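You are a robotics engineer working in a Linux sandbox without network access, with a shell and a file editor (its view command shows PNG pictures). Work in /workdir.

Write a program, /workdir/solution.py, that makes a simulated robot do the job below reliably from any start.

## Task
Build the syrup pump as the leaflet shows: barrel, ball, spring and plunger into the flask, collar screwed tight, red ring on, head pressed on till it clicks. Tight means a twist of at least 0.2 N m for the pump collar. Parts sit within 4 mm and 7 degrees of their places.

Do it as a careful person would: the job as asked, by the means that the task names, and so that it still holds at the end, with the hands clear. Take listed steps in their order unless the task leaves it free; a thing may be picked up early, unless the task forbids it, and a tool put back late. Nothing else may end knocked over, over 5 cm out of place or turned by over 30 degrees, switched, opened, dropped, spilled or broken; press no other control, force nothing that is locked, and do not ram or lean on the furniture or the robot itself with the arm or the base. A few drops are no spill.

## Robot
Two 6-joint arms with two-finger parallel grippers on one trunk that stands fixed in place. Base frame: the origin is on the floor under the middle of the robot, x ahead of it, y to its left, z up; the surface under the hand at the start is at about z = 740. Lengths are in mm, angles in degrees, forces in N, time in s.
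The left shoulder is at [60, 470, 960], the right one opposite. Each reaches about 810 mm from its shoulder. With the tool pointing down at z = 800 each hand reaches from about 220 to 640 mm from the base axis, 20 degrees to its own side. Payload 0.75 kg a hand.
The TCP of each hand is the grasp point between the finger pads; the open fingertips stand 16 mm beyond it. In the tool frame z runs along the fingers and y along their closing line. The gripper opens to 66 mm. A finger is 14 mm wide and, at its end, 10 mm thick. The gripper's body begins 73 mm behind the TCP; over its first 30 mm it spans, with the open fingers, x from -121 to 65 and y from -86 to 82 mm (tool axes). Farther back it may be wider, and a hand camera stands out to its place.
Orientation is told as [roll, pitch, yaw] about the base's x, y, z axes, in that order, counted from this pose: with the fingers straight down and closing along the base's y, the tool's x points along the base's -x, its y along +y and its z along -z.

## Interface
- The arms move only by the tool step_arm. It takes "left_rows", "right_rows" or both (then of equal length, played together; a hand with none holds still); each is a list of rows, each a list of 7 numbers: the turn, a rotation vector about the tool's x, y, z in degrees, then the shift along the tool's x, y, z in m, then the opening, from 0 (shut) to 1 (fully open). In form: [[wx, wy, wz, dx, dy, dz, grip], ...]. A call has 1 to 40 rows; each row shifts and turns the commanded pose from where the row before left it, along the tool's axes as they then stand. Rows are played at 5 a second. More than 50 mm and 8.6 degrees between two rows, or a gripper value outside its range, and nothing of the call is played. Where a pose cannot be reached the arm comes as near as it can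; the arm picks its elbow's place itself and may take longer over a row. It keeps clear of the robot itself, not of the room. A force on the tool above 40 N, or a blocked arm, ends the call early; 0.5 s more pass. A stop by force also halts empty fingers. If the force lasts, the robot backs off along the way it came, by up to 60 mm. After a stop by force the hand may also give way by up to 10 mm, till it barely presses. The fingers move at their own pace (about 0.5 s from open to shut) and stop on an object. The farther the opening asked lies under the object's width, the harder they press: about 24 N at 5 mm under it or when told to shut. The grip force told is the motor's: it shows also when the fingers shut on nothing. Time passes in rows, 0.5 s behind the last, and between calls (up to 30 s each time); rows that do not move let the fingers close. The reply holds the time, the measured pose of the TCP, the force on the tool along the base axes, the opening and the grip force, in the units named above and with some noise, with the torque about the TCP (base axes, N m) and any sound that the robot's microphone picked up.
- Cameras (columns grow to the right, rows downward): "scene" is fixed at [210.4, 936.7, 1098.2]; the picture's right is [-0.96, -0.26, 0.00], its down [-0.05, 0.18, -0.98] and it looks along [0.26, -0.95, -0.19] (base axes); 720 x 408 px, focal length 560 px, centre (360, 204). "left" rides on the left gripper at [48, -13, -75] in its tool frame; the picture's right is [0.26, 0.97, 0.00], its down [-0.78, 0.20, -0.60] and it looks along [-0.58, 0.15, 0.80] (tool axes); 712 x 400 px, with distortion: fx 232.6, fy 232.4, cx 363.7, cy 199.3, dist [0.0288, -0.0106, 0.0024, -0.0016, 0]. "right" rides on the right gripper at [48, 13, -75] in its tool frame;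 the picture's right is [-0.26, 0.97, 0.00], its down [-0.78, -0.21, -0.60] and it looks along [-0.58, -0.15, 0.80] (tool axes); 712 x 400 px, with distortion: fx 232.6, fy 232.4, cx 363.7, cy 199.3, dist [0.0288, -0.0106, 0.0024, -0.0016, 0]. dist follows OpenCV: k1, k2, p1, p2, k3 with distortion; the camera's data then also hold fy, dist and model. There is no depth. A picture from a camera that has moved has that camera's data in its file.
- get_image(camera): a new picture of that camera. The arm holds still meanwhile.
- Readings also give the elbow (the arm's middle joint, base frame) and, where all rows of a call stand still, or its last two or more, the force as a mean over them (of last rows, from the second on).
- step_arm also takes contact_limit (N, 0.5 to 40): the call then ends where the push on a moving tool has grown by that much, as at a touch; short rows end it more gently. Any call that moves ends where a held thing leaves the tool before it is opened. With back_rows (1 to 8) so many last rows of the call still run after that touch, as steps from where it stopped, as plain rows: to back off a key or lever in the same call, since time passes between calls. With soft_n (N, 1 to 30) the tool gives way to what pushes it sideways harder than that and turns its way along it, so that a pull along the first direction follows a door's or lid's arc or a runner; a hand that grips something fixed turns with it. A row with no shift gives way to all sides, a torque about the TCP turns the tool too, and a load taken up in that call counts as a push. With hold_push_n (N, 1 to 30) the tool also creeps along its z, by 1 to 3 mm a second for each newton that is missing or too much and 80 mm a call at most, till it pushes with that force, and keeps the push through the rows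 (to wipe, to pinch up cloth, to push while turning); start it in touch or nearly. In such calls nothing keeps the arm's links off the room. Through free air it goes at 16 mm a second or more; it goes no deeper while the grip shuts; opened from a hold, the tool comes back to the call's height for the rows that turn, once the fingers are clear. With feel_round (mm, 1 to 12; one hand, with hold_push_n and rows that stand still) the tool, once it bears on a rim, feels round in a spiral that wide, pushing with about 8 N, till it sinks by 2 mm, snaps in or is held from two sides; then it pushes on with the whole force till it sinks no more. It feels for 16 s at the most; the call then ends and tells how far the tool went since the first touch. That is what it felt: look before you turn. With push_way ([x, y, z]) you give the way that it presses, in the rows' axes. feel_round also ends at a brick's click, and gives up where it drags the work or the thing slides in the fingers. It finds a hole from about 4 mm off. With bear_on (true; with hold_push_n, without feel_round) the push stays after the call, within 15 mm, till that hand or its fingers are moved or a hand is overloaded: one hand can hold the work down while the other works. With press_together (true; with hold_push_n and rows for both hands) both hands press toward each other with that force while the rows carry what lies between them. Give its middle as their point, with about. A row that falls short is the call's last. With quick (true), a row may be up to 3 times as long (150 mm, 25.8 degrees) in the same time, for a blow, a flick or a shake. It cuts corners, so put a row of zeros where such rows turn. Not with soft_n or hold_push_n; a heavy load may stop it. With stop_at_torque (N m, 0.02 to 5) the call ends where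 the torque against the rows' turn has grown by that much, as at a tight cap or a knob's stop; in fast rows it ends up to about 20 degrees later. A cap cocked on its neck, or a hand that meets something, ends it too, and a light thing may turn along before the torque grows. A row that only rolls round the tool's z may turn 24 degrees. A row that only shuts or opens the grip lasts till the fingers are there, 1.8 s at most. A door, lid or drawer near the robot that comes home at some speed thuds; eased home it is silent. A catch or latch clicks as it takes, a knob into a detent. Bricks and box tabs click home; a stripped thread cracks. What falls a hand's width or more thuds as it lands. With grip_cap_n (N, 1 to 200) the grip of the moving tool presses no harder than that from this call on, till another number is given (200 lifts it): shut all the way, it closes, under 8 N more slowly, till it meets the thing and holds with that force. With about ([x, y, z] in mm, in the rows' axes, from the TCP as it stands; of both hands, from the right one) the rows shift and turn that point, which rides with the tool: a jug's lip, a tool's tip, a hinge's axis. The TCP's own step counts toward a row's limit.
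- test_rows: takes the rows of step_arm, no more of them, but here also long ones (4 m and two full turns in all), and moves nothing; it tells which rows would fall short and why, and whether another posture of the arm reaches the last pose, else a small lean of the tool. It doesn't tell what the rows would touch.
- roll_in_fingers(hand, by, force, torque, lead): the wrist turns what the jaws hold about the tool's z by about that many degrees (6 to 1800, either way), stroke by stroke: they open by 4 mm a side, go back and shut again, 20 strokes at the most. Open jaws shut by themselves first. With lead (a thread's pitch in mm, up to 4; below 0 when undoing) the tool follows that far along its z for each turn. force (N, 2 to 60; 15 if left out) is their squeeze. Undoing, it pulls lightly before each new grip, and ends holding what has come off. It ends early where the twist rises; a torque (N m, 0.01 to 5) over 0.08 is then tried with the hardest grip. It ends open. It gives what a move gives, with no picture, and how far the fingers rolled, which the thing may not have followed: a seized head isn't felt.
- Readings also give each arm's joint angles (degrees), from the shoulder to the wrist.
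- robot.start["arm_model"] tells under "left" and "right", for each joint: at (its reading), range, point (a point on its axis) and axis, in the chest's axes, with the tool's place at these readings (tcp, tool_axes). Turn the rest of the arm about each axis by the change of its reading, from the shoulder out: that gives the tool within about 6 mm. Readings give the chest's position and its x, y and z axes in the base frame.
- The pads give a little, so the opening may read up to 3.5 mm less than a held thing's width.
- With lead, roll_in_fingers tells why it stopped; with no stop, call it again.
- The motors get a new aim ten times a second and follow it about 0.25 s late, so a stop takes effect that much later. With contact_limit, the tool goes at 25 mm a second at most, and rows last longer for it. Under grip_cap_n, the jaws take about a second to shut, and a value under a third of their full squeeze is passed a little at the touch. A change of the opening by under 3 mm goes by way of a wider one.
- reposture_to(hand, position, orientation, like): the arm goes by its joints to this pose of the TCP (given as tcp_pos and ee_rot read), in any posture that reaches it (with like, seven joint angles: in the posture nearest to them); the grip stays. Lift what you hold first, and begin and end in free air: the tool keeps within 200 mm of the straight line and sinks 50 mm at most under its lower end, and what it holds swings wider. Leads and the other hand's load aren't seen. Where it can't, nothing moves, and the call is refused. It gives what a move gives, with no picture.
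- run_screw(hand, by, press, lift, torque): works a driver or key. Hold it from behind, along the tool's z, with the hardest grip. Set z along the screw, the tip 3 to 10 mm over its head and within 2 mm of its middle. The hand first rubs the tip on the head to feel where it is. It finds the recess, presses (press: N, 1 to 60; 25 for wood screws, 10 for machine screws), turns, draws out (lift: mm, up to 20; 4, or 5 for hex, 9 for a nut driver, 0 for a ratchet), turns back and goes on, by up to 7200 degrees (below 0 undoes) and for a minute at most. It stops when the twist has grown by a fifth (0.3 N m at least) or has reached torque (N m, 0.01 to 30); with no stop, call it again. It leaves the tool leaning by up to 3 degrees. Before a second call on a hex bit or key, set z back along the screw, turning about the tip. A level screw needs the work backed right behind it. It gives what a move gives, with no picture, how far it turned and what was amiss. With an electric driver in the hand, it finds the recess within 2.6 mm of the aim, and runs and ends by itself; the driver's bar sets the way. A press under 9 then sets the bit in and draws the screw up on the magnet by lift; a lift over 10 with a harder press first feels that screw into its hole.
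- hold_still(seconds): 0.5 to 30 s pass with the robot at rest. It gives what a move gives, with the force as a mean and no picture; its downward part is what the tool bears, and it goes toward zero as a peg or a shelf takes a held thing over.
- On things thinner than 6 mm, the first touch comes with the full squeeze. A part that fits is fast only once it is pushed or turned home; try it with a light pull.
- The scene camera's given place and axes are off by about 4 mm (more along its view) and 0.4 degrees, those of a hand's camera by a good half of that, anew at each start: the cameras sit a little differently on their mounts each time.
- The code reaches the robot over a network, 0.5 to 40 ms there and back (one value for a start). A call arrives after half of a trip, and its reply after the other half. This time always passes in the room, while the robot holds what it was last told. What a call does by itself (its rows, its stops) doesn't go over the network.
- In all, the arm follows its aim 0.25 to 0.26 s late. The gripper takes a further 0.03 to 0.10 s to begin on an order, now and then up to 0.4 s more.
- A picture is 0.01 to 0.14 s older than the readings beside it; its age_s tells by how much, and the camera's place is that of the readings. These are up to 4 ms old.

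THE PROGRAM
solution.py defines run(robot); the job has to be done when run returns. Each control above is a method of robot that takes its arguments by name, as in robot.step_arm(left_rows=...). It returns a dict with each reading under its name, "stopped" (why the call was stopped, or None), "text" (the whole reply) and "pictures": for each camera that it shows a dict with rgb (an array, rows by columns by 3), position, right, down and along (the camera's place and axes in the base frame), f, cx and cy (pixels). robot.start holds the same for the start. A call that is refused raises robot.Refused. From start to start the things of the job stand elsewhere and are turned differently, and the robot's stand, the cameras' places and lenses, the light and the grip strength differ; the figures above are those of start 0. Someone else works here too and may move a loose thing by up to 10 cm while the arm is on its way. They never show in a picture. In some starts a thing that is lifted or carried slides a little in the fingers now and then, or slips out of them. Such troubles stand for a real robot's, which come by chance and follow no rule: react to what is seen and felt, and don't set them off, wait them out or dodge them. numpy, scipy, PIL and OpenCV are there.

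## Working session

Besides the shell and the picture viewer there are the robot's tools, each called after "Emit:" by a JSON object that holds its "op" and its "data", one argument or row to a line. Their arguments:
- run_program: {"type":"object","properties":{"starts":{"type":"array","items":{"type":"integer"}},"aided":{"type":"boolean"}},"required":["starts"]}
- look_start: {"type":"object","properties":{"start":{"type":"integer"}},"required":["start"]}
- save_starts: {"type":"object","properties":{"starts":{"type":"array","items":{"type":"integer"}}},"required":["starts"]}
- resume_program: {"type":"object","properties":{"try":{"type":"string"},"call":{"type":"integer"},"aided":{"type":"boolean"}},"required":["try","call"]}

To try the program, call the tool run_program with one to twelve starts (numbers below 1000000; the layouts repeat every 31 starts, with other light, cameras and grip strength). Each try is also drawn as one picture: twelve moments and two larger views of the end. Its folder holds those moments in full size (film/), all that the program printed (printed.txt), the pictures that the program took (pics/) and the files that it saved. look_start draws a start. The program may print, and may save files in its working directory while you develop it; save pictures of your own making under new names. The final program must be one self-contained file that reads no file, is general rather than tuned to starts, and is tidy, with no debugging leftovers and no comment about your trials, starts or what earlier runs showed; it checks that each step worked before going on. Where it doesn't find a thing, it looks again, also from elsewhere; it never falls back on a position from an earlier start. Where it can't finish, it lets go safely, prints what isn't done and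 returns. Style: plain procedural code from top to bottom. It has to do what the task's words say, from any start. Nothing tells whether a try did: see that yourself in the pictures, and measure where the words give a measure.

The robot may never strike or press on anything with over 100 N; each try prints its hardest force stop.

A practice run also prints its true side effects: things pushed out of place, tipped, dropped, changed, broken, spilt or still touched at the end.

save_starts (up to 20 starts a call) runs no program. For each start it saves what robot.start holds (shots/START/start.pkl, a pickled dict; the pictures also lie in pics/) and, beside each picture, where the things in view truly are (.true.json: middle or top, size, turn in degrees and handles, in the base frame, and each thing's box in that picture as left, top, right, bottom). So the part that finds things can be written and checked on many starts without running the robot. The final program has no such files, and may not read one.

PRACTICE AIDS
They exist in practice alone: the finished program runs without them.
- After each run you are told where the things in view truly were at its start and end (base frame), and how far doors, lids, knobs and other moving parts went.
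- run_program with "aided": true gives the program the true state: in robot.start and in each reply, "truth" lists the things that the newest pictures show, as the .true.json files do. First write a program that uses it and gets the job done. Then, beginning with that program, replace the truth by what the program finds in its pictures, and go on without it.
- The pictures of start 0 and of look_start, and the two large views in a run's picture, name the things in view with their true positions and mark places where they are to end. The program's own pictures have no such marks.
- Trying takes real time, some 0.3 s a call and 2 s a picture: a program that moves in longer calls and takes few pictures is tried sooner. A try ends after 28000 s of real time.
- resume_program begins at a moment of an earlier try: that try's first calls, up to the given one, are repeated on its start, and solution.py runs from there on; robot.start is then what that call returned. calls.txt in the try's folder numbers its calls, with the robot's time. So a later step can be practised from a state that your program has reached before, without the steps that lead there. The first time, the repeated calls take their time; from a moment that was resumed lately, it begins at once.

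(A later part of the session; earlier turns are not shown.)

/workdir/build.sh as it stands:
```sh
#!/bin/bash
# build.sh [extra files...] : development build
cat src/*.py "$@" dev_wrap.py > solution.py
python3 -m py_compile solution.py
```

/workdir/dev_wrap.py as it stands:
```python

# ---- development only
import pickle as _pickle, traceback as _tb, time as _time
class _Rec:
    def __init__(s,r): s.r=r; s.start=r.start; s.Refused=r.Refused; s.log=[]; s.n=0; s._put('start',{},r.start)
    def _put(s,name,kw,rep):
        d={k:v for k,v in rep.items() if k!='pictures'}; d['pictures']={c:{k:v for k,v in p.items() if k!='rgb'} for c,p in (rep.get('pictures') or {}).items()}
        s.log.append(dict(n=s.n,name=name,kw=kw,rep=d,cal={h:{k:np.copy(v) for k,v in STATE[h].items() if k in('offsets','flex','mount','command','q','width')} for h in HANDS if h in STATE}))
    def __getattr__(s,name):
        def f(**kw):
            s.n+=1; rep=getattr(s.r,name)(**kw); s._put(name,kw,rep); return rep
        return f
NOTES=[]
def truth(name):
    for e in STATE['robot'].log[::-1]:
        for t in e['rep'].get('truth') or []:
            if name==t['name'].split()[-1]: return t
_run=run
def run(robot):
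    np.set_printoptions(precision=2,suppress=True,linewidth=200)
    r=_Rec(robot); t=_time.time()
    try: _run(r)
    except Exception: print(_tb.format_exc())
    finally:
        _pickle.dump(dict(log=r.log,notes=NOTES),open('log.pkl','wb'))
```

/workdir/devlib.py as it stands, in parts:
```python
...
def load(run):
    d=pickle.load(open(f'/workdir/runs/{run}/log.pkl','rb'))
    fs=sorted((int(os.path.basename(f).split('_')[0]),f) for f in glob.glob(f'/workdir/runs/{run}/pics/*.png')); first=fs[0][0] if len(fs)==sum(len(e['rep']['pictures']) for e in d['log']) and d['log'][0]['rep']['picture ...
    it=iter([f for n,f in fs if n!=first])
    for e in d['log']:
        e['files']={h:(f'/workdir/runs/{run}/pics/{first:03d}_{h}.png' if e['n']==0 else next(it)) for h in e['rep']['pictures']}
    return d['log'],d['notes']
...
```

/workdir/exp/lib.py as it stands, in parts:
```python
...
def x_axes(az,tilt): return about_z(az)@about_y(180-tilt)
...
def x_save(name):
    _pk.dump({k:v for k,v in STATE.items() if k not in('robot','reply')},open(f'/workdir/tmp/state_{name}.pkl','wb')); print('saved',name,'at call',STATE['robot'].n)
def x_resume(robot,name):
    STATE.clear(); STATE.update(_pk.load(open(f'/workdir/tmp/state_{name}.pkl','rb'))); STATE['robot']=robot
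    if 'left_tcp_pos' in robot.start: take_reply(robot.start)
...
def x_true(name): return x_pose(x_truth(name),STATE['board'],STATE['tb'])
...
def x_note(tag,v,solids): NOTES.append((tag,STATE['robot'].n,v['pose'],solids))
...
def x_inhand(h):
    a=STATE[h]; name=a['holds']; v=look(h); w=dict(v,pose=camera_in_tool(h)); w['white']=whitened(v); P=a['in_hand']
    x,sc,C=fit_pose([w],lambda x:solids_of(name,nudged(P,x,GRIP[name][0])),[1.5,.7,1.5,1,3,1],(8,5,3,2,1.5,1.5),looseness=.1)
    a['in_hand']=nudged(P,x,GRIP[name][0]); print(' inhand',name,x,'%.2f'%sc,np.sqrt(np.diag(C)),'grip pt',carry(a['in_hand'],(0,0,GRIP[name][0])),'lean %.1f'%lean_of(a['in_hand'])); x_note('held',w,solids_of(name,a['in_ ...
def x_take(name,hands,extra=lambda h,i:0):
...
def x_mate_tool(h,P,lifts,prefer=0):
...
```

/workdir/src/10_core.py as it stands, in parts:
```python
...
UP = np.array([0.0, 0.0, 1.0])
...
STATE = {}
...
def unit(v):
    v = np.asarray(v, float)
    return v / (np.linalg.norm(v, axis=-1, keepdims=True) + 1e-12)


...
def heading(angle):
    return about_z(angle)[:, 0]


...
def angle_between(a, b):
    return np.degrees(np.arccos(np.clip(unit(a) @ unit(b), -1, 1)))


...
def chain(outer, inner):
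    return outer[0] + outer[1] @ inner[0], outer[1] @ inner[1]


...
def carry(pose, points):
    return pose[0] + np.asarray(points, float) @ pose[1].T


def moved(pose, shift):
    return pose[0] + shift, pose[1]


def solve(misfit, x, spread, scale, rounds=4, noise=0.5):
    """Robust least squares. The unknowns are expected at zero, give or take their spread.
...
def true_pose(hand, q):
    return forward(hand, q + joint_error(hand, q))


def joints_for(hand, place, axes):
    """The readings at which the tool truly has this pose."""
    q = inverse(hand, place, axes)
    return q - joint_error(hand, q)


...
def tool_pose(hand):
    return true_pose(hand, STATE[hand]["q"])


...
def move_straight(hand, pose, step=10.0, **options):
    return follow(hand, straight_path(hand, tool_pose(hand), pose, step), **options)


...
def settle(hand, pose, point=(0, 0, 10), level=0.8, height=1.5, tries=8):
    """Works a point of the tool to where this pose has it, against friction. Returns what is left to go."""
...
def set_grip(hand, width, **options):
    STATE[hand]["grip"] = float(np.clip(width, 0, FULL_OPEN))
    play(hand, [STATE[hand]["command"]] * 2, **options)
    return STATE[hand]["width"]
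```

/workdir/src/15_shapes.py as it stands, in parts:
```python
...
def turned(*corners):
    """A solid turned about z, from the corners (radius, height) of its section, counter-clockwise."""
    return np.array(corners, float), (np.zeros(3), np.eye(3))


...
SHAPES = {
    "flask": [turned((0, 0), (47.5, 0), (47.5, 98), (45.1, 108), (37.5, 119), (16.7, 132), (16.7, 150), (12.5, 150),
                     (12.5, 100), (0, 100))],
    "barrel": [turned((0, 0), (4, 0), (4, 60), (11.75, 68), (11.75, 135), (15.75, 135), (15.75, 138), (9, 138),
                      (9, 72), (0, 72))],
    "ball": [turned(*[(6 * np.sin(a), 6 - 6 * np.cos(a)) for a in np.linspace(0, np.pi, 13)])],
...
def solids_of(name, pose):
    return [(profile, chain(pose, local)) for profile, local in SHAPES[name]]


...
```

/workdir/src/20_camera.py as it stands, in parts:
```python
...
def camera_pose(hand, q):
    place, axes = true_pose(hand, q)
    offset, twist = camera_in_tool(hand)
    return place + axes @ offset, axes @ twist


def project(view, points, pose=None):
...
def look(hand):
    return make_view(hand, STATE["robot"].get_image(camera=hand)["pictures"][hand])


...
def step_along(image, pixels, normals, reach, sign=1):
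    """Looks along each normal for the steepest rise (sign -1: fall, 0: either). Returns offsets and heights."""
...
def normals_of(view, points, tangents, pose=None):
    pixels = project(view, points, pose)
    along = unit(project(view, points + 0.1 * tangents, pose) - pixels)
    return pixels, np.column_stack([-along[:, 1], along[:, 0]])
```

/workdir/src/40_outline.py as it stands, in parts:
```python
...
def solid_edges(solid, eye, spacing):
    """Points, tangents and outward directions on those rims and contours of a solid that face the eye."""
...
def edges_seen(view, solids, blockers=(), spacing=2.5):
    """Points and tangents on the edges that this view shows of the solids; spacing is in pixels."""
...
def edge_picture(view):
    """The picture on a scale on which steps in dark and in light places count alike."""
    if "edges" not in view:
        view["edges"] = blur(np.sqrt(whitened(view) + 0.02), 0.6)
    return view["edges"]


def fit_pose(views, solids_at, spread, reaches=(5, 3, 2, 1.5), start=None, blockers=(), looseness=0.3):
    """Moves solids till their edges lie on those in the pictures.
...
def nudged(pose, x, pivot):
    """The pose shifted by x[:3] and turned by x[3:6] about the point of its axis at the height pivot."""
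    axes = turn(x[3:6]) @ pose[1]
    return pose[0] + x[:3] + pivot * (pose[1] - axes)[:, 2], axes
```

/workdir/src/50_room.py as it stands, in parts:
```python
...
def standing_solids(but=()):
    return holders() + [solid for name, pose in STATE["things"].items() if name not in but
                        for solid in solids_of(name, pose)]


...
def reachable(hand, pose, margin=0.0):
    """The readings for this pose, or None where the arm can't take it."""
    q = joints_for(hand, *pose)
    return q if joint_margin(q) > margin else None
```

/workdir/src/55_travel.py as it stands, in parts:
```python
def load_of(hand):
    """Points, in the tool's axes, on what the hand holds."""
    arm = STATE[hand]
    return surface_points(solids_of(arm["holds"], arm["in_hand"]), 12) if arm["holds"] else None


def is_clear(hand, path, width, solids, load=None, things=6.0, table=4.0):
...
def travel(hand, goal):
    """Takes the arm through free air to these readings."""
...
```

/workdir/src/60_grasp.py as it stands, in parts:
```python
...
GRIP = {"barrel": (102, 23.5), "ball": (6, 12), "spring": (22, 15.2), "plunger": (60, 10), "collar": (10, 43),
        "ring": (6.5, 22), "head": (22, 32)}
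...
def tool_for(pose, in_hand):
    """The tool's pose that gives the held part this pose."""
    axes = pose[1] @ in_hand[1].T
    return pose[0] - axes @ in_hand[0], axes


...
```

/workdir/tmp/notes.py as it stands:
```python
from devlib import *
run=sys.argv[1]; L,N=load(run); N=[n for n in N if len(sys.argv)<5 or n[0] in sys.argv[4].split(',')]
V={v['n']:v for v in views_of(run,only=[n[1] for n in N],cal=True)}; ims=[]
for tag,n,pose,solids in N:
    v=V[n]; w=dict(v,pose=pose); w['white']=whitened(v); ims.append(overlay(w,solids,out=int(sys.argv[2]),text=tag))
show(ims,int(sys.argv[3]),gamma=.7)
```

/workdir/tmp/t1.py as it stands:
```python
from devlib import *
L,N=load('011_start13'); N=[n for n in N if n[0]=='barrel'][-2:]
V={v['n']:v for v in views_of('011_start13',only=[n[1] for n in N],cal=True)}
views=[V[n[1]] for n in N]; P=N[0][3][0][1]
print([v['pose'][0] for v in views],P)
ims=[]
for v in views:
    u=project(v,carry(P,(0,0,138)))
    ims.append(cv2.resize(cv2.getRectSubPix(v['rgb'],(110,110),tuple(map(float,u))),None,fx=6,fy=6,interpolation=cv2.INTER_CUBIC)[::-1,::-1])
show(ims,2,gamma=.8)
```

View /workdir/tmp/b.png

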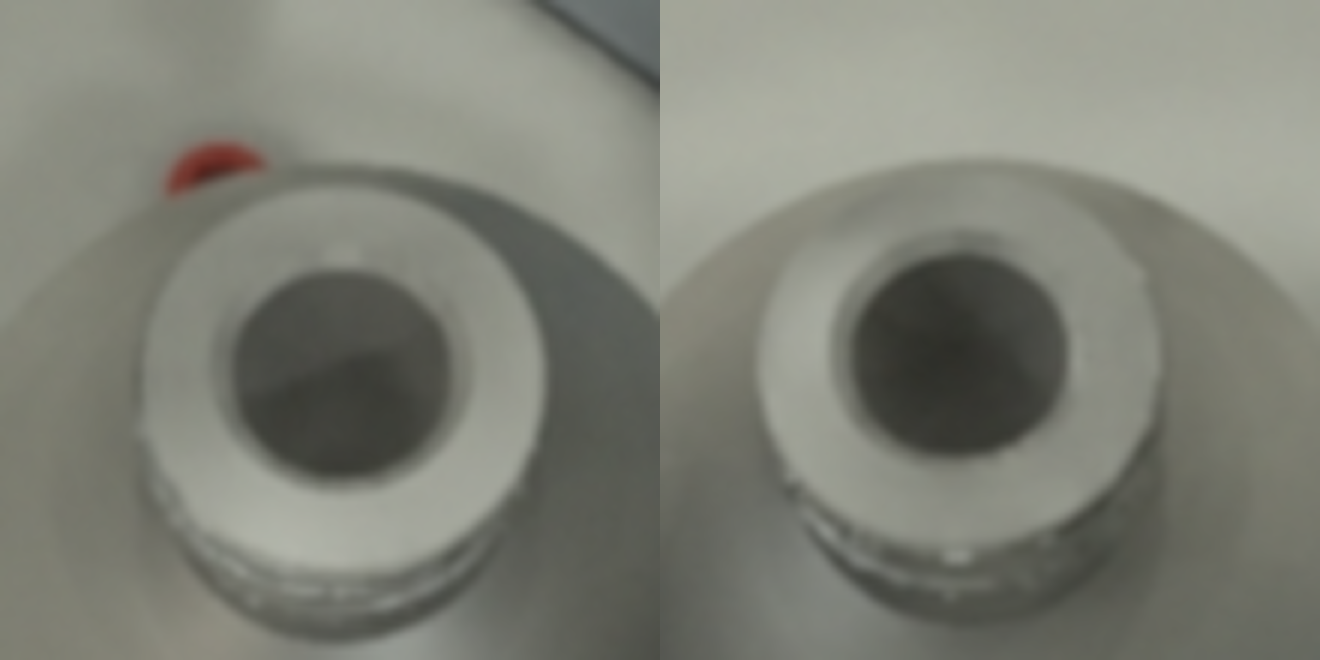

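```bash
cd /workdir && cat >> tmp/t1.py <<'E'
def mk(x):
    rb,dz,rc,rf=8.75+x[3],2.5+x[4],10.25+x[5],15.75+x[6]
    return [(turned((rb,110),(11.75,110),(11.75,135),(rf,135),(rf,138),(rc,138),(rb,138-dz))[0],moved(P,x[:3]))]
def circ(v,c,r,sign,reach):
    a=np.radians(np.arange(0,360,4)); o=np.c_[np.cos(a),np.sin(a),0*a]
    px,n=normals_of(v,c+r*o,np.cross(UP,o)); off,h=step_along(edge_picture(v),px,n,reach)
    return o,px+n*off[:,None],n,h
c=carry(P,(0,0,138))
for nm,r0,dz in(('bore',8.75,-2.5),('flange',15.75,0)):
    x=np.zeros(4)
    for reach in(7,4,2,1.5):
        M=[circ(v,c+[0,0,dz]+x[:3],r0+x[3],0,reach) for v in views]
        def mis(x): return np.concatenate([((project(v,c+[0,0,dz]+x[:3]+(r0+x[3])*o)-px)*n).sum(1)[h>.03] for v,(o,px,n,h) in zip(views,M)])
        x,e,C=solve(mis,x,[5,5,5,1],reach/4)
    print(nm,c+[0,0,dz]+x[:3],r0+x[3],np.median(abs(e)),len(e))
    if nm=='bore': c=c+[x[0],x[1],0]
E
./py tmp/t1.py; sleep 100; cat tmp/lay.txt
```

```text
[array([317.6 , 230.73, 997.76]), array([318.28, 161.61, 996.65])] (array([352.54, 197.13, 755.14]), array([[1., 0., 0.],
       [0., 1., 0.],
       [0., 0., 1.]]))
bore [350.13 198.22 891.09] 8.897109985768967 0.07916711213137886 146
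flange [350.09 198.18 892.45] 16.191086036659645 0.11518019165498788 117
 0  bar 20/9    -   bal  0/9   0/9  spr 54/9   0/9  plu 39/9  34/9  col 34/9   0/9  rin  0/9  24/9  hea   -     -   2s
 1  bar 35/3   9/3  bal   -    0/9  spr   -    0/9  plu   -    0/9  col  9/9  34/9  rin  0/9   0/9  hea   -    0/9  2s
 2  bar 15/9   0/9  bal   -    0/9  spr  9/9   9/9  plu 29/9   4/9  col   -    0/9  rin 19/9    -   hea  0/9  34/9  2s
 3  bar 45/9    -   bal   -    0/9  spr 24/9   0/9  plu 54/9  19/9  col  4/9  14/9  rin 24/9    -   hea 39/9  54/9  2s
 4  bar   -    0/9                   spr   -     -   plu 44/9   0/9  col   -    8/9  rin  0/9   0/9  hea 44/9   0/9  2s
 5  bar 25/4   5/4  bal  0/9   0/9  spr   -    0/9  plu 44/9   9/9  col   -    0/9  rin  0/9    -   hea   -    0/9  2s
 6  bar   -     -   bal  4/6   0/3  spr   -    0/9  plu 44/9   9/9  col 39/9   0/9  rin  6/9    -   hea   -    0/9  4s
 7  bar   -   22/3  bal  9/9   0/9  spr   -   20/9  plu 29/9  19/9  col 24/9    -   rin  0/9    -   hea  0/9   9/9  3s
 8  bar   -    0/9  bal 14/9   0/9  spr 14/9   0/9  plu 34/9  19/9  col   -    0/9  rin  0/9  24/9  hea 14/9  49/7  2s
 9  bar   -     -   bal   -    0/9  spr   -    0/9  plu   -    4/9  col 49/9   4/9  rin  4/8  19/9  hea   -   24/9  3s
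10  bar 20/7   9/9  bal  9/9   0/9  spr   -   10/9  plu 34/9  19/9  col   -    3/9  rin  0/9    -   hea  9/9    -   2s
11  bar 14/9  31/9                   spr  9/9   0/9  plu   -    0/9  col 19/9   4/9  rin  0/9  24/9  hea   -   14/9  2s
12  bar 14/9   0/9  bal 24/9   0/9  spr 24/9   0/9  plu 29/9  14/9  col   -    5/9  rin  0/9    -   hea  0/9   4/9  2s
13  bar  0/9    -   bal 24/9   0/9  spr 19/9   9/9  plu 34/9   0/9  col 29/9   0/9  rin  0/3    -   hea   -    0/9  3s
14  bar   -   14/9  bal 14/9   0/9  spr   -    0/9  plu 34/9  19/9  col  0/9    -   rin  0/9  14/9  hea   -    0/9  2s
15  bar 10/9    -   bal  0/9  14/9  spr 29/9   0/9  plu 34/9  19/9  col 49/7   0/9  rin  0/9    -   hea   -   39/9  2s
16  bar   -    5/9  bal 14/9   0/9  spr 49/9   0/9  plu   -    0/9  col   -    0/9  rin  4/9   0/9                   2s
17  bar   -    0/9  bal  0/9   0/9  spr   -    0/9  plu 34/9  19/9  col  0/9    -   rin  0/9    -   hea 34/5  14/9  2s
18  bar 20/9  20/9  bal   -    0/9  spr 34/9   0/9  plu 44/9   9/9  col 34/8   0/9  rin  4/9    -   hea   -    0/9  2s
19  bar 40/9  10/9  bal   -    0/9  spr   -    0/9  plu   -    0/9  col  0/9   0/9  rin  0/4  14/7  hea   -    0/9  2s
20  bar   -    9/2  bal   -    0/9  spr   -    0/9  plu   -    0/9  col   -   24/6  rin  0/9    -   hea 39/9  19/9  2s
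21  bar   -    0/9  bal   -    0/9  spr   -    0/9  plu   -    0/9  col   -   19/9  rin  9/9   0/9  hea 14/9  19/9  2s
22  bar   -     -   bal   -    0/9  spr   -    9/9  plu 49/9   0/9  col   -    0/9  rin  0/9   0/9  hea   -   44/9  2s
23  bar   -     -   bal   -    0/9  spr 34/9   4/9  plu 44/9   4/9  col 24/9  34/9  rin  0/9    -   hea   -    0/2  3s
24  bar   -     -   bal 19/9   0/9  spr 19/9  29/9  plu 19/9   9/9  col   -    0/9  rin  0/9    -   hea  9/9   0/9  3s
25  bar   -   10/9  bal  0/9   0/9  spr 14/9   0/9  plu 44/9  29/9  col   -    0/9  rin  0/9  24/9  hea  9/9    -   2s
26  bar   -    0/9  bal   -    9/9  spr 34/9   0/9  plu 44/9   0/9  col  0/9  19/9  rin  0/9   0/9  hea   -    0/9  2s
27  bar  9/9  45/9  bal   -    0/9  spr   -    5/9  plu   -    0/9  col   -    9/9  rin  0/9  24/9  hea  0/9  29/9  2s
28  bar   -    0/9  bal 14/9   0/9  spr   -    0/9  plu 44/9   0/9  col  0/9  49/9  rin  0/9   4/9  hea  4/9   0/9  2s
29  bar 31/9  35/9  bal   -   14/2  spr 29/9   0/9  plu   -   19/9  col   -    0/9  rin  4/9  14/9  hea  0/9    -   4s
30  bar 41/2    -   bal   -    4/9  spr   -    0/9  plu   -   34/9  col 24/9  24/9  rin   -     -   hea   -    0/9  4s
```

```bash
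cd /workdir && python3 - <<'E'
s=open('src/15_shapes.py').read()
s=s.replace("""(15.75, 135), (15.75, 138), (9, 138),
                      (9, 72), (0, 72))],""","""(16, 135), (16, 138), (10.4, 138),
                      (9, 136.5), (9, 72), (0, 72))],""")
open('src/15_shapes.py','w').write(s)
E
cat >> exp/lib.py <<'E'
def x_held_solids(h):
    a=STATE[h]; return solids_of(a['holds'],chain(tool_pose(h),a['in_hand'])) if a['holds'] else []
def x_mouth(h,views):
    B=STATE['things']['barrel']; top=turned((9,125),(16,135),(16,138),(10.4,138),(9,136.5))[0]
    x,sc,C=fit_pose(views,lambda x:[(top,moved(B,x))],[4,4,2],(8,5,3,2,1.5,1.5),blockers=x_held_solids(h)+solids_of('flask',STATE['things']['flask']),looseness=.1)
    print(' mouth',x,'%.2f'%sc,np.sqrt(np.diag(C)))
    for n in STATE['stack']: STATE['things'][n]=moved(STATE['things'][n],x)
    x_note('mouth',views[-1],[(top,STATE['things']['barrel'])]+x_held_solids(h)); return carry(STATE['things']['barrel'],(0,0,138))
def x_world():
    keep={n:STATE['things'][n] for n in STATE.get('stack',[])}
    STATE['things']={n:x_true(n) for n in SHAPES if n in STATE['T']}; STATE['leaflet']=x_true('leaflet'); STATE['things'].update(keep)
def x_t(name):
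    t=truth(name); return (name,t['centre'],t['tilt'],t['yaw']) if t else None
E
cat > exp/e5.py <<'E'
def x_into_bore(name,depth):
    h='left'; a=STATE[h]; x_take(name,[h])
    top=carry(STATE['things']['barrel'],(0,0,138))
    P=x_mate_tool(h,(top-[0,0,depth],np.eye(3)),(0,depth,depth+45)); R=P[1]
    def tool(z): return tool_for((top+[0,0,z],R),a['in_hand'])
    travel(h,joints_for(h,*tool(45))); print(' q',a['q']); v=x_inhand(h); top=x_mouth(h,[v])
    move_straight(h,tool(14),6); v2=x_inhand(h); top=x_mouth(h,[v2]); top=x_mouth(h,[v,v2])
    pt=a['in_hand'][0]; move_straight(h,tool(max(3,-depth)),2); print(' settle',settle(h,tool(max(3,-depth)),pt,level=.6))
    look(h); x_note('over',look(h),x_held_solids(h))
    if depth>0:
        move_straight(h,tool(-6),1.5); print(' in',top+[0,0,-6]-carry(tool_pose(h),pt),STATE['reply']['left_ft_force'])
        move_straight(h,tool(-depth),2); print(' in',top+[0,0,-depth]-carry(tool_pose(h),pt),STATE['reply']['left_ft_force'])
    v=look(h); x_note('in',v,x_held_solids(h)); print(x_t(name))
    STATE['things'][name]=chain(tool_pose(h),a['in_hand']); STATE['stack'].append(name); T=tool_pose(h)
    set_grip(h,GRIP[name][1]+10); a['holds']=None; print([l for l in STATE['reply']['text'].split('\n') if 'sound' in l or 'heard' in l])
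    set_grip(h,50); move_straight(h,moved(T,30*UP),5); v=look(h); print(x_t(name),x_t('barrel'),x_t('flask'))
    x_note('after',v,solids_of('barrel',STATE['things']['barrel']))
def run(robot):
    x_resume(robot,'s13b'); h='left'; a=STATE[h]; STATE['stack']=['flask','barrel']
    x_mouth(h,[look(h)])
    x_into_bore('ball',-4); x_into_bore('spring',10); x_save('s13c'); x_into_bore('plunger',28); x_save('s13d')
E
./build.sh exp/lib.py exp/e5.py
```

```text
(no output)
```

Emit:
{"op": "resume_program", "data": {
  "try": "011_start13",
  "call": 77,
  "aided": true
}}

```text
start 13: the program ran to its end; ended at 227 s after 104 calls; force stops 0; side effects: none; picture: runs/012_start13/film.png
truly, at the start (base frame, mm): syrup flask middle [351.0, 191.0, 815.0], turned 98.0 degrees; pump barrel middle [508.0, 83.0, 752.0], turned -135.0 degrees; valve ball middle [381.0, -123.0, 754.0], turned -63.0 degrees; pump spring middle [459.0, -25.0, 763.0], turned -12.0 degrees; pump plunger middle [480.0, -80.0, 785.0], turned -90.0 degrees; portion ring middle [436.0, 138.0, 746.0], turned -73.0 degrees; pump collar middle [325.0, -171.0, 758.0], turned 26.0 degrees; pump head middle [551.0, -228.0, 754.0], turned 113.0 degrees; pump parts board middle [375.0, -85.0, 766.0], turned -90.0 degrees; pump leaflet middle [660.0, 180.0, 873.0], turned -90.0 degrees
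truly, at the end (base frame, mm): syrup flask middle [351.0, 191.0, 815.0], turned 98.0 degrees; pump barrel middle [352.0, 191.0, 824.0], turned 120.0 degrees; pump plunger middle [352.0, 190.0, 906.0], turned -123.0 degrees; portion ring middle [436.0, 138.0, 746.0], turned -73.0 degrees; pump collar middle [325.0, -171.0, 758.0], turned 26.0 degrees; pump head middle [551.0, -228.0, 754.0], turned 113.0 degrees; pump leaflet middle [660.0, 180.0, 873.0], turned -90.0 degrees; pump parts board middle [375.0, -85.0, 766.0], turned -90.0 degrees
93.0, 914.0], 80, 87.0)
[]
('ball', [351.0, 192.0, 832.0], 84, 89.0) ('barrel', [352.0, 191.0, 824.0], 0, 121.0) ('flask', [351.0, 191.0, 815.0], 0, 98.0)
 fit spring [-0.44 -0.58 -0.6   0.03 -0.04 -0.  ] 0.48 [0.29 0.37 0.6 ]
 settle [-0.24  0.83 -0.43]
 width 14.0 33.5 [-0.2  -0.2   1.79]
 inhand spring [ 0.47  0.19 -0.54 -0.2  -1.84  0.07] 0.47 [0.45 0.21 0.86 0.58 0.83 0.96] grip pt [4.36 0.19 8.59] lean -18.2
 truth {'name': 'pump spring', 'centre': [461.0, -26.0, 802.0], 'size': [16.0, 15.0, 30.0], 'yaw': -12.0, 'tilt': 1, 'foot_top_z': [787.0, 817.0]} 14.0
 q [ 44.69  -0.55 109.89  -1.89  50.91   6.92]
 inhand spring [-0.68 -0.15  0.2   0.09  1.24 -0.03] 0.48 [0.42 0.21 0.82 0.61 0.75 0.96] grip pt [3.68 0.04 8.79] lean -19.4
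 mouth [-0.19  0.52 -1.64] 0.46 [0.4  0.27 0.83]
 inhand spring [-0.07  0.01  0.44 -0.12  1.12  0.04] 0.39 [0.44 0.22 0.82 0.66 0.86 0.96] grip pt [3.61 0.05 9.23] lean -20.5
 mouth [ 0.19 -0.2  -0.31] 0.53 [0.41 0.27 0.65]
 mouth [ 0.01  0.02 -0.02] 0.51 [0.28 0.19 0.52]
 settle [ 0.    0.31 -0.01]
 in [ 0.5  -0.02  0.97] [-0.3, 0.4, 1.1]
 in [-0.74 -0.78  0.82] [0.3, -0.1, 2.5]
('spring', [352.0, 193.0, 896.0], 0, -1.0)
[]
('spring', [352.0, 192.0, 854.0], 0, -2.0) ('barrel', [352.0, 191.0, 824.0], 0, 121.0) ('flask', [351.0, 191.0, 815.0], 0, 98.0)
saved s13c at call 72
 fit plunger [-0.07 -1.01 -0.58  0.02 -0.14 -0.  ] 0.51 [0.29 0.38 0.48]
 settle [-0.05  0.25  0.95]
 width 8.5 32.7 [ 0.37  0.9  -1.28]
 inhand plunger [-0.54  0.07  0.15  0.31 -2.52 -0.21] 0.54 [0.58 0.23 0.94 0.59 0.72 0.84] grip pt [2.1  0.07 8.24] lean -32.4
 truth {'name': 'pump plunger', 'centre': [481.0, -79.0, 823.0], 'size': [17.0, 17.0, 74.0], 'yaw': -92.0, 'tilt': 0, 'foot_top_z': [786.0, 861.0]} 8.5
 q [ 31.54  -4.39 111.47  30.47  54.78 -64.13]
 inhand plunger [ 0.4  -0.01 -0.65  0.16 -0.29 -0.1 ] 0.63 [0.55 0.25 0.88 0.58 0.68 0.86] grip pt [2.49 0.05 7.6 ] lean -32.1
 mouth [-0.22 -0.19 -0.28] 0.52 [0.28 0.75 1.19]
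 inhand plunger [ 0.38 -0.04 -0.34  0.01 -0.47 -0.  ] 0.66 [0.53 0.24 0.84 0.57 0.65 0.86] grip pt [2.87 0.01 7.26] lean -31.6
 mouth [ 0.38 -0.34 -0.14] 0.29 [0.26 0.75 1.12]
 mouth [-0.1  -0.06 -0.21] 0.38 [0.24 0.63 0.93]
 settle [ 0.16  0.52 -0.76]
 in [-0.16  0.71  0.48] [0.7, -1.2, 2.5]
 in [-1.51  2.58 -3.53] [0.0, 2.5, 8.8]
('plunger', [352.0, 190.0, 906.0], 3, -123.0)
[]
('plunger', [352.0, 190.0, 906.0], 2, -123.0) ('barrel', [352.0, 191.0, 824.0], 0, 120.0) ('flask', [351.0, 191.0, 815.0], 0, 98.0)
saved s13d at call 104
```

```bash
cd /workdir && head -16 runs/012_start13/printed.txt; ./py tmp/notes.py 012_start13 260 7
```

```text
 mouth [-1.62  1.26 -0.1 ] 0.46 [0.22 0.25 0.6 ]
 fit ball [ 0.36 -1.43 -1.77  0.    0.   -0.  ] 0.65 [0.26 0.36 1.08]
 settle [-0.97  0.49 -1.93]
 width 10.0 32.7 [ 4.76  4.39 -0.06]
 inhand ball [-0.48  0.23 -0.46  0.    0.12  0.  ] 0.41 [0.75 0.63 1.22 1.   2.97 1.  ] grip pt [ 0.75  0.23 15.3 ] lean 24.8
 truth {'name': 'valve ball', 'centre': [381.0, -118.0, 792.0], 'size': [12.0, 12.0, 12.0], 'yaw': -44.0, 'tilt': 81, 'foot_top_z': [784.0, 801.0]} 9.9
 q [ 52.31  23.66  80.11 -15.64  94.53 -34.89]
 inhand ball [ 0.24  0.28 -0.05 -0.   -0.01 -0.  ] 0.33 [0.69 0.47 1.31 1.   3.   1.  ] grip pt [ 0.99  0.51 15.24] lean 24.8
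 mouth [-0.11  0.41  0.19] 0.63 [0.47 0.28 1.76]
 inhand ball [-0.33  0.14 -0.43  0.    0.12  0.  ] 0.38 [0.78 0.63 1.24 1.   2.98 1.  ] grip pt [ 0.66  0.65 14.81] lean 24.7
 mouth [-0.24 -0.22  1.06] 0.59 [0.28 0.18 1.22]
 mouth [ 0.12 -0.03  0.61] 0.48 [0.29 0.14 0.98]
 settle [-0.45 -0.25 -0.85]
('ball', [351.0, 193.0, 914.0], 80, 87.0)
[]
('ball', [351.0, 192.0, 832.0], 84, 89.0) ('barrel', [352.0, 191.0, 824.0], 0, 121.0) ('flask', [351.0, 191.0, 815.0], 0, 98.0)
```

View /workdir/tmp/a.png

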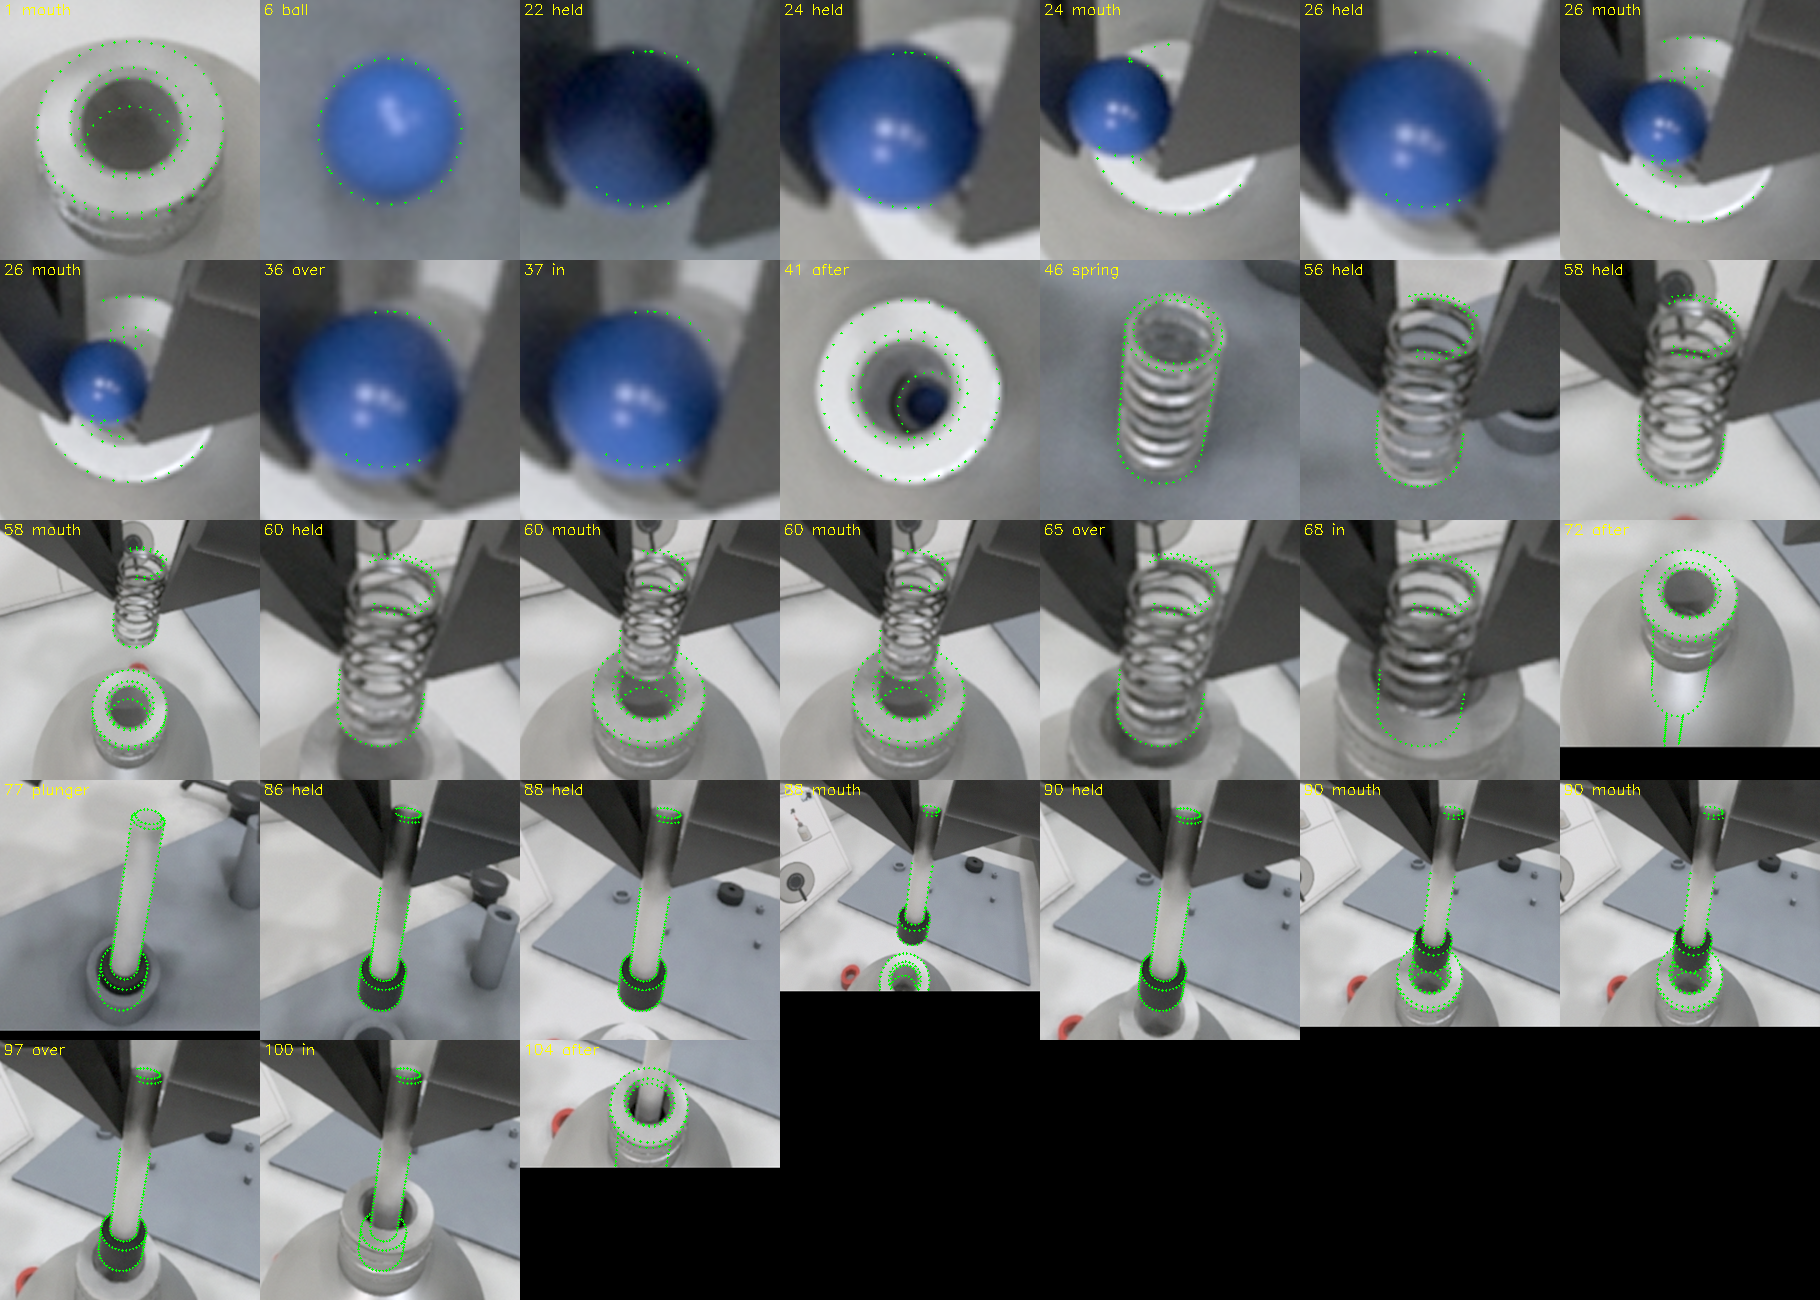

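```bash
cd /workdir && cat >> exp/lib.py <<'E'
def x_peeks(h,tool,solids,blockers):
    a=STATE[h]; lens=STATE['lens']; opts=[]
    for lift in(0,20):
      for az in range(0,360,30):
        T=moved(tool,38*heading(az)+lift*UP); q=reachable(h,T,1)
        if q is None or not is_clear(h,[q],a['width'],standing_solids(),load_of(h),5): continue
        v={'hand':h,'rgb':np.zeros((400,712,3)),'width':a['width'],'lens':lens,'pose':camera_pose(h,q)}
        held=solids_of(a['holds'],chain(T,a['in_hand'])) if a['holds'] else []
        n=len(edges_seen(v,solids,blockers+held)[0])/len(np.vstack([solid_edges(s,v['pose'][0],2.5*max(np.linalg.norm(v['pose'][0]-solids[0][1][0]),80)/lens['f'])[0] for s in solids]))
        opts.append((n,T,unit(v['pose'][0]-solids[0][1][0])))
    best=max(((min(p[0],r[0])+.3*(p[0]+r[0])+angle_between(p[2],r[2])/60,p,r) for p in opts for r in opts),key=lambda o:o[0])
    print(' peeks %.2f %.2f %.0f'%(best[1][0],best[2][0],angle_between(best[1][2],best[2][2])),best[1][1][0]-tool[0],best[2][1][0]-tool[0])
    V=[]
    for o in best[1:]: move_straight(h,o[1],10); V.append(look(h))
    return V
TOP=turned((9,72),(11,72),(11,135),(16,135),(16,138),(10.4,138),(9,136.5))[0]
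def x_mouth(h,views):
    B=STATE['things']['barrel']; a=STATE[h]
    held=[s for v in views for s in (solids_of(a['holds'],chain(true_pose(h,v['q']),a['in_hand'])) if a['holds'] else [])]
    x,sc,C=fit_pose(views,lambda x:[(TOP,moved(B,x))],[4,4,2],(8,5,3,2,1.5,1.5),blockers=held+solids_of('flask',STATE['things']['flask'])+(solids_of('plunger',STATE['things']['plunger']) if 'plunger' in STATE['stack'] else []),looseness=.1)
    print(' mouth',x,'%.2f'%sc,np.sqrt(np.diag(C)))
    for n in STATE['stack']: STATE['things'][n]=moved(STATE['things'][n],x)
    for v in views: x_note('mouth',v,[(TOP,STATE['things']['barrel'])])
    return carry(STATE['things']['barrel'],(0,0,138))
def x_stem(h,views):
    P=STATE['things']['plunger']; a=STATE[h]
    held=[s for v in views for s in (solids_of(a['holds'],chain(true_pose(h,v['q']),a['in_hand'])) if a['holds'] else [])]
    others=[s for n in STATE['stack'] if n!='plunger' for s in solids_of(n,STATE['things'][n])]
    x,sc,C=fit_pose(views,lambda x:solids_of('plunger',nudged(P,np.r_[x,0],0)),[.5,.5,1.5,3,3],(8,5,3,2,1.5,1.5),blockers=held+others,looseness=.1)
    P=STATE['things']['plunger']=nudged(P,np.r_[x,0],0); t=carry(P,(0,0,74))
    print(' stem',x,'%.2f'%sc,np.sqrt(np.diag(C)),'top-mouth',t-carry(STATE['things']['barrel'],(0,0,138)))
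    for v in views: x_note('stem',v,solids_of('plunger',P))
    return t
def x_text(): return ' | '.join(l for l in STATE['reply']['text'].split('\n') if not l.startswith(('left_','right_','chest','time','left joints','right joints')))
E
cat > exp/e6.py <<'E'
def run(robot):
    x_resume(robot,'s13d'); h='left'; a=STATE[h]
    top=carry(STATE['things']['barrel'],(0,0,138)); STATE['things']['plunger']=(top-[0,0,24],np.eye(3)); STATE['things'].pop('ball');STATE['things'].pop('spring'); STATE['stack']=['flask','barrel','plunger']
    STATE['T'].pop('ball'); STATE['T'].pop('spring')
    set_grip(h,66); V=[]
    for az in(-80,10):
        travel(h,joints_for(h,top+[0,0,75]-25*heading(az+180),x_axes(az,0))); V.append(look(h))
    STATE['lens']=V[0]['lens']; x_mouth(h,V); x_stem(h,V)
    x_take('collar',[h]); top=carry(STATE['things']['barrel'],(0,0,138))
    P=x_mate_tool(h,(top-[0,0,10],np.eye(3)),(0,30,70)); R=P[1]
    def tool(p): return tool_for((p,R),a['in_hand'])
    travel(h,joints_for(h,*tool(top+[0,0,65]))); print(' q',a['q']); x_inhand(h)
    V=x_peeks(h,tool(top+[0,0,65]),solids_of('plunger',STATE['things']['plunger']),solids_of('barrel',STATE['things']['barrel'])+solids_of('flask',STATE['things']['flask']))
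    top=x_mouth(h,V); tip=x_stem(h,V)
    pt=carry(a['in_hand'],(0,0,17)); move_straight(h,tool(tip+[0,0,12]),6); move_straight(h,tool(tip-[0,0,13]),3); print(' settle',settle(h,tool(tip-[0,0,13]),pt,level=.5))
    x_note('over',look(h),x_held_solids(h)); move_straight(h,tool(tip-[0,0,25]),1.5); print(' on',tip-[0,0,8]-carry(tool_pose(h),pt),STATE['reply']['left_ft_force'],x_t('plunger'))
    x_note('on',look(h),x_held_solids(h)); pt=a['in_hand'][0]
    move_straight(h,tool(top+[0,0,4]),3); print(' settle',settle(h,tool(top+[0,0,4]),pt,level=.5)); move_straight(h,tool(top-[0,0,10]),1.5); print(' down',top-[0,0,10]-carry(tool_pose(h),pt),STATE['reply']['left_ft_force'],x_text())
    x_note('down',look(h),x_held_solids(h)); print(x_t('collar'),x_t('flask'))
    STATE['things']['collar']=chain(tool_pose(h),a['in_hand']); STATE['stack'].append('collar'); T=tool_pose(h)
    set_grip(h,66); a['holds']=None; print(x_text()); move_straight(h,moved(T,30*UP),5); v=look(h); x_note('after',v,solids_of('collar',STATE['things']['collar'])); print(x_t('collar'),x_t('plunger'),x_t('flask'))
    x_save('s13e')
E
./build.sh exp/lib.py exp/e6.py; tail -1 runs/012_start13/calls.txt
```

```text
181 227.1 s get_image
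```

Emit:
{"op": "resume_program", "data": {
  "try": "012_start13",
  "call": 181,
  "aided": true
}}

```text
start 13: the program ran to its end; ended at 276 s after 33 calls; force stops 0; side effects: none; picture: runs/013_start13/film.png
truly, at the start (base frame, mm): syrup flask middle [351.0, 191.0, 815.0], turned 98.0 degrees; pump barrel middle [508.0, 83.0, 752.0], turned -135.0 degrees; valve ball middle [381.0, -123.0, 754.0], turned -63.0 degrees; pump spring middle [459.0, -25.0, 763.0], turned -12.0 degrees; pump plunger middle [480.0, -80.0, 785.0], turned -90.0 degrees; portion ring middle [436.0, 138.0, 746.0], turned -73.0 degrees; pump collar middle [325.0, -171.0, 758.0], turned 26.0 degrees; pump head middle [551.0, -228.0, 754.0], turned 113.0 degrees; pump parts board middle [375.0, -85.0, 766.0], turned -90.0 degrees; pump leaflet middle [660.0, 180.0, 873.0], turned -90.0 degrees
truly, at the end (base frame, mm): syrup flask middle [351.0, 191.0, 815.0], turned 98.0 degrees; pump barrel middle [352.0, 191.0, 824.0], turned 117.0 degrees; pump plunger middle [352.0, 192.0, 906.0], turned -123.0 degrees; portion ring middle [436.0, 138.0, 746.0], turned -73.0 degrees; pump collar middle [414.0, -171.0, 758.0], turned 23.0 degrees; pump head middle [551.0, -228.0, 754.0], turned 113.0 degrees; pump parts board middle [374.0, -84.0, 766.0], turned -90.0 degrees; pump leaflet middle [660.0, 180.0, 873.0], turned -90.0 degrees
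 mouth [ 0.21 -0.24  0.18] 0.27 [0.18 0.14 0.84]
 stem [ 0.33  0.16 -0.13 -0.9  -0.2 ] 0.52 [0.16 0.17 0.64 0.17 0.16] top-mouth [ 0.06  1.33 49.86]
 fit collar [ 1.37 -1.42 -1.   -0.   -0.01 -0.  ] 0.60 [0.37 0.29 0.4 ]
 settle [ 27.02 -27.14   2.3 ]
 width 0.0 24.6 [ 0.63  2.31 -0.18]
 inhand collar [0. 0. 0. 0. 0. 0.] 0.00 [1.5 0.7 1.5 1.  3.  1. ] grip pt [-27.35  -0.    25.22] lean -28.2
 truth {'name': 'pump collar', 'centre': [414.0, -171.0, 758.0], 'size': [43.0, 43.0, 20.0], 'yaw': 23.0, 'tilt': 0, 'foot_top_z': [748.0, 768.0]} 0.0
Traceback (most recent call last):
  File "solution.py", line 1181, in run
    try: _run(r)
         ~~~~^^^
  File "solution.py", line 1149, in run
    travel(h,joints_for(h,*tool(top+[0,0,65]))); print(' q',a['q']); x_inhand(h)
    ~~~~~~^^^^^^^^^^^^^^^^^^^^^^^^^^^^^^^^^^^^^
  File "solution.py", line 915, in travel
    raise Trouble(f"the {hand} arm was stopped on its way: {stopped}")
<run_path>.Trouble: the left arm was stopped on its way: it fell short
```

```bash
cd /workdir && cat > tmp/calls.py <<'E'
from devlib import *
run=sys.argv[1]; L,N=load(run); a=int(sys.argv[2]) if len(sys.argv)>2 else 0; b=int(sys.argv[3]) if len(sys.argv)>3 else 10**6; nm=sys.argv[4].split(',') if len(sys.argv)>4 else []
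for e in L:
    r=e['rep']
    if not a<=e['n']<=b or 'left_tcp_pos' not in r: continue
    h='right' if 'right_rows' in e['kw'] or e['kw'].get('hand')=='right' or e['kw'].get('camera')=='right' else 'left'
    txt=' | '.join(l for l in r['text'].split('\n') if not l.startswith(('left_','right_','chest','time','left joints','right joints')))[:200]
    T={t['name'].split()[-1]:t for t in r.get('truth') or []}
    print(e['n'],e['name'][:6],h[0],len(e['kw'].get(h+'_rows',[])),'t%.0f'%r['time'],np.array(r[h+'_tcp_pos']),np.delete(r[h+'_joint angles'],2),'w',r[h+'_grip_width'],'F',r[h+'_ft_force'],[(n,T[n]['centre'],T[n]['tilt']) for n in nm if n in T] or '',txt if e['name']!='get_image' else '')
E
./py tmp/calls.py 013_start13 4 33 collar
```

```text
4 step_a l 15 t235 [376.  193.4 967.2] [41.4 12.7 91.4 -0.4 74.5 51.5] w 66.3 F [1.7, -2.6, -0.1] [('collar', [325.0, -171.0, 758.0], 0)] 
6 step_a l 2 t236 [376.  193.6 967.2] [41.3 12.7 91.4 -0.4 74.5 51.6] w 66.3 F [2.6, -2.7, -0.2] [('collar', [325.0, -171.0, 758.0], 0)] 
7 step_a l 22 t241 [ 320.  -169.3  833.5] [ 69.6  61.9  36.5  -7.8  51.5 -53.9] w 66.3 F [-3.0, 10.9, 0.8] [('collar', [392.0, -148.0, 758.0], 0)] 
9 step_a l 13 t245 [ 319.3 -167.7  795. ] [69.6 64.4 38.8 -8.3 46.9 17.1] w 66.3 F [0.7, -1.5, 0.9] [('collar', [392.0, -148.0, 758.0], 0)] 
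11 step_a l 2 t246 [ 319.1 -165.7  792. ] [69.6 64.8 38.4 -8.4 47.7 17.2] w 59.0 F [-3.4, 10.7, 1.9] [('collar', [392.0, -148.0, 758.0], 0)] 
12 step_a l 13 t249 [ 370.3 -159.5  786.1] [ 61.8  69.6  30.8   9.4  48.2 -16.8] w 58.5 F [-8.7, 5.9, 9.1] [('collar', [411.0, -160.0, 758.0], 0)] 
13 step_a l 1 t250 [ 371.3 -159.1  785.9] [ 61.7  69.8  30.4   9.5  48.5 -16.9] w 58.7 F [-7.3, 6.0, 6.4] [('collar', [411.0, -160.0, 758.0], 0)] 
14 step_a l 1 t251 [ 372.6 -158.4  785.8] [ 61.5  69.8  30.4   9.5  48.5 -16.9] w 58.6 F [-7.7, 5.4, 7.2] [('collar', [411.0, -160.0, 758.0], 0)] left hand out of reach, approached as far as the arm can: row 1 (row 1: joint 2 at its end (1 is at the shoulder); short by 16.0 mm and 1.0 degrees)
15 step_a l 1 t251 [ 373.8 -158.2  785.5] [ 61.5  69.5  31.2   9.4  47.7 -17.2] w 58.5 F [-1.8, -8.2, 10.0] [('collar', [411.0, -160.0, 758.0], 0)] 
16 step_a l 1 t252 [ 377.7 -155.2  786. ] [ 61.1  69.4  31.1   9.2  48.1 -17.3] w 58.5 F [-3.0, -5.8, 9.6] [('collar', [411.0, -160.0, 758.0], 1)] left hand out of reach, approached as far as the arm can: row 1 (row 1: joint 2 at its end (1 is at the shoulder); short by 7.0 mm and 1.0 degrees)
17 step_a l 1 t253 [ 378.8 -154.6  785.7] [ 61.   69.4  31.2   9.3  48.  -17.3] w 57.9 F [-5.5, -2.4, 12.8] [('collar', [412.0, -160.0, 758.0], 1)] 
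18 step_a l 1 t254 [ 379.3 -154.2  785.8] [ 60.9  69.2  31.7   9.4  47.7 -17.2] w 57.9 F [-2.5, -8.6, 11.9] [('collar', [412.0, -160.0, 759.0], 2)] left hand out of reach, approached as far as the arm can: row 1 (row 1: joint 2 at its end (1 is at the shoulder); short by 9.0 mm and 1.0 degrees)
19 step_a l 1 t254 [ 389.3 -147.1  786.6] [ 60.   68.7  32.4   9.2  47.8 -16.6] w 58.5 F [-3.5, -2.0, 15.7] [('collar', [415.0, -156.0, 764.0], 20)] 
20 step_a l 1 t255 [ 415.3 -123.   766.1] [ 57.2  69.8  33.3   8.6  48.1 -16.5] w 58.8 F [-0.2, -1.3, 8.1] [('collar', [415.0, -165.0, 758.0], 0)] left hand out of reach, approached as far as the arm can: row 1 (row 1: joint 2 at its end (1 is at the shoulder); short by 7.0 mm and 1.0 degrees)
21 step_a l 20 t260 [ 363.  -156.7  782.9] [ 62.4  65.7  39.8   9.6  41.6 -17.4] w 59.0 F [-5.1, 9.2, 1.5] [('collar', [414.0, -171.0, 758.0], 0)] 
22 step_a l 1 t260 [ 361.6 -155.   781.4] [ 62.4  65.7  39.8   9.7  42.4 -17.6] w 59.0 F [3.3, -6.0, -0.8] [('collar', [414.0, -171.0, 758.0], 0)] 
23 step_a l 1 t261 [ 383.3 -140.8  777.7] [ 60.1  67.3  36.6   9.6  46.4 -17.6] w 59.0 F [-5.8, 9.6, 0.5] [('collar', [414.0, -171.0, 758.0], 0)] 
24 step_a l 1 t262 [ 384.4 -142.4  771.9] [ 60.1  68.4  35.5   9.6  46.1 -17.2] w 59.0 F [-5.1, 9.8, 2.0] [('collar', [414.0, -171.0, 758.0], 0)] 
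25 step_a l 1 t263 [ 387.3 -142.   770. ] [ 60.1  68.8  35.    8.5  46.  -15.8] w 59.0 F [1.6, -3.1, 0.1] [('collar', [414.0, -171.0, 758.0], 0)] 
26 step_a l 1 t264 [ 384.3 -141.4  766.9] [ 59.9  68.8  35.8  10.7  45.6 -17. ] w 59.3 F [4.8, -6.6, 2.5] [('collar', [414.0, -171.0, 758.0], 0)] 
27 step_a l 1 t264 [ 378.1 -141.4  766.4] [ 60.6  67.5  38.4   9.8  44.1 -17.3] w 59.4 F [7.3, -8.6, 0.3] [('collar', [414.0, -171.0, 758.0], 0)] 
28 step_a l 1 t265 [ 369.2 -136.6  766.4] [ 61.1  65.1  42.9   9.6  42.8 -20.3] w 58.6 F [6.8, -10.9, -1.7] [('collar', [414.0, -171.0, 758.0], 0)] 
29 step_a l 1 t266 [ 363.  -121.6  766.4] [ 61.1  60.8  51.5   9.6  39.3 -19.6] w 59.0 F [5.2, -8.8, -1.3] [('collar', [414.0, -171.0, 758.0], 0)] 
30 step_a l 2 t267 [ 363.7 -119.3  766.2] [ 60.9  60.5  52.1   9.7  39.2 -19.6] w 0.0 F [3.3, -5.4, -2.0] [('collar', [414.0, -171.0, 758.0], 0)] 
31 step_a l 11 t270 [ 362.2 -155.1  818.9] [ 62.3  61.5  41.2   9.5  44.3 -17.6] w 0.0 F [-5.8, 10.0, 1.4] [('collar', [414.0, -171.0, 758.0], 0)] 
33 step_a l 24 t276 [296.  195.8 977.9] [ 61.3  -9.8 122.6 -30.   49.1  70.6] w 0.0 F [-0.3, 0.5, 2.2] [('collar', [414.0, -171.0, 758.0], 0)] 
```

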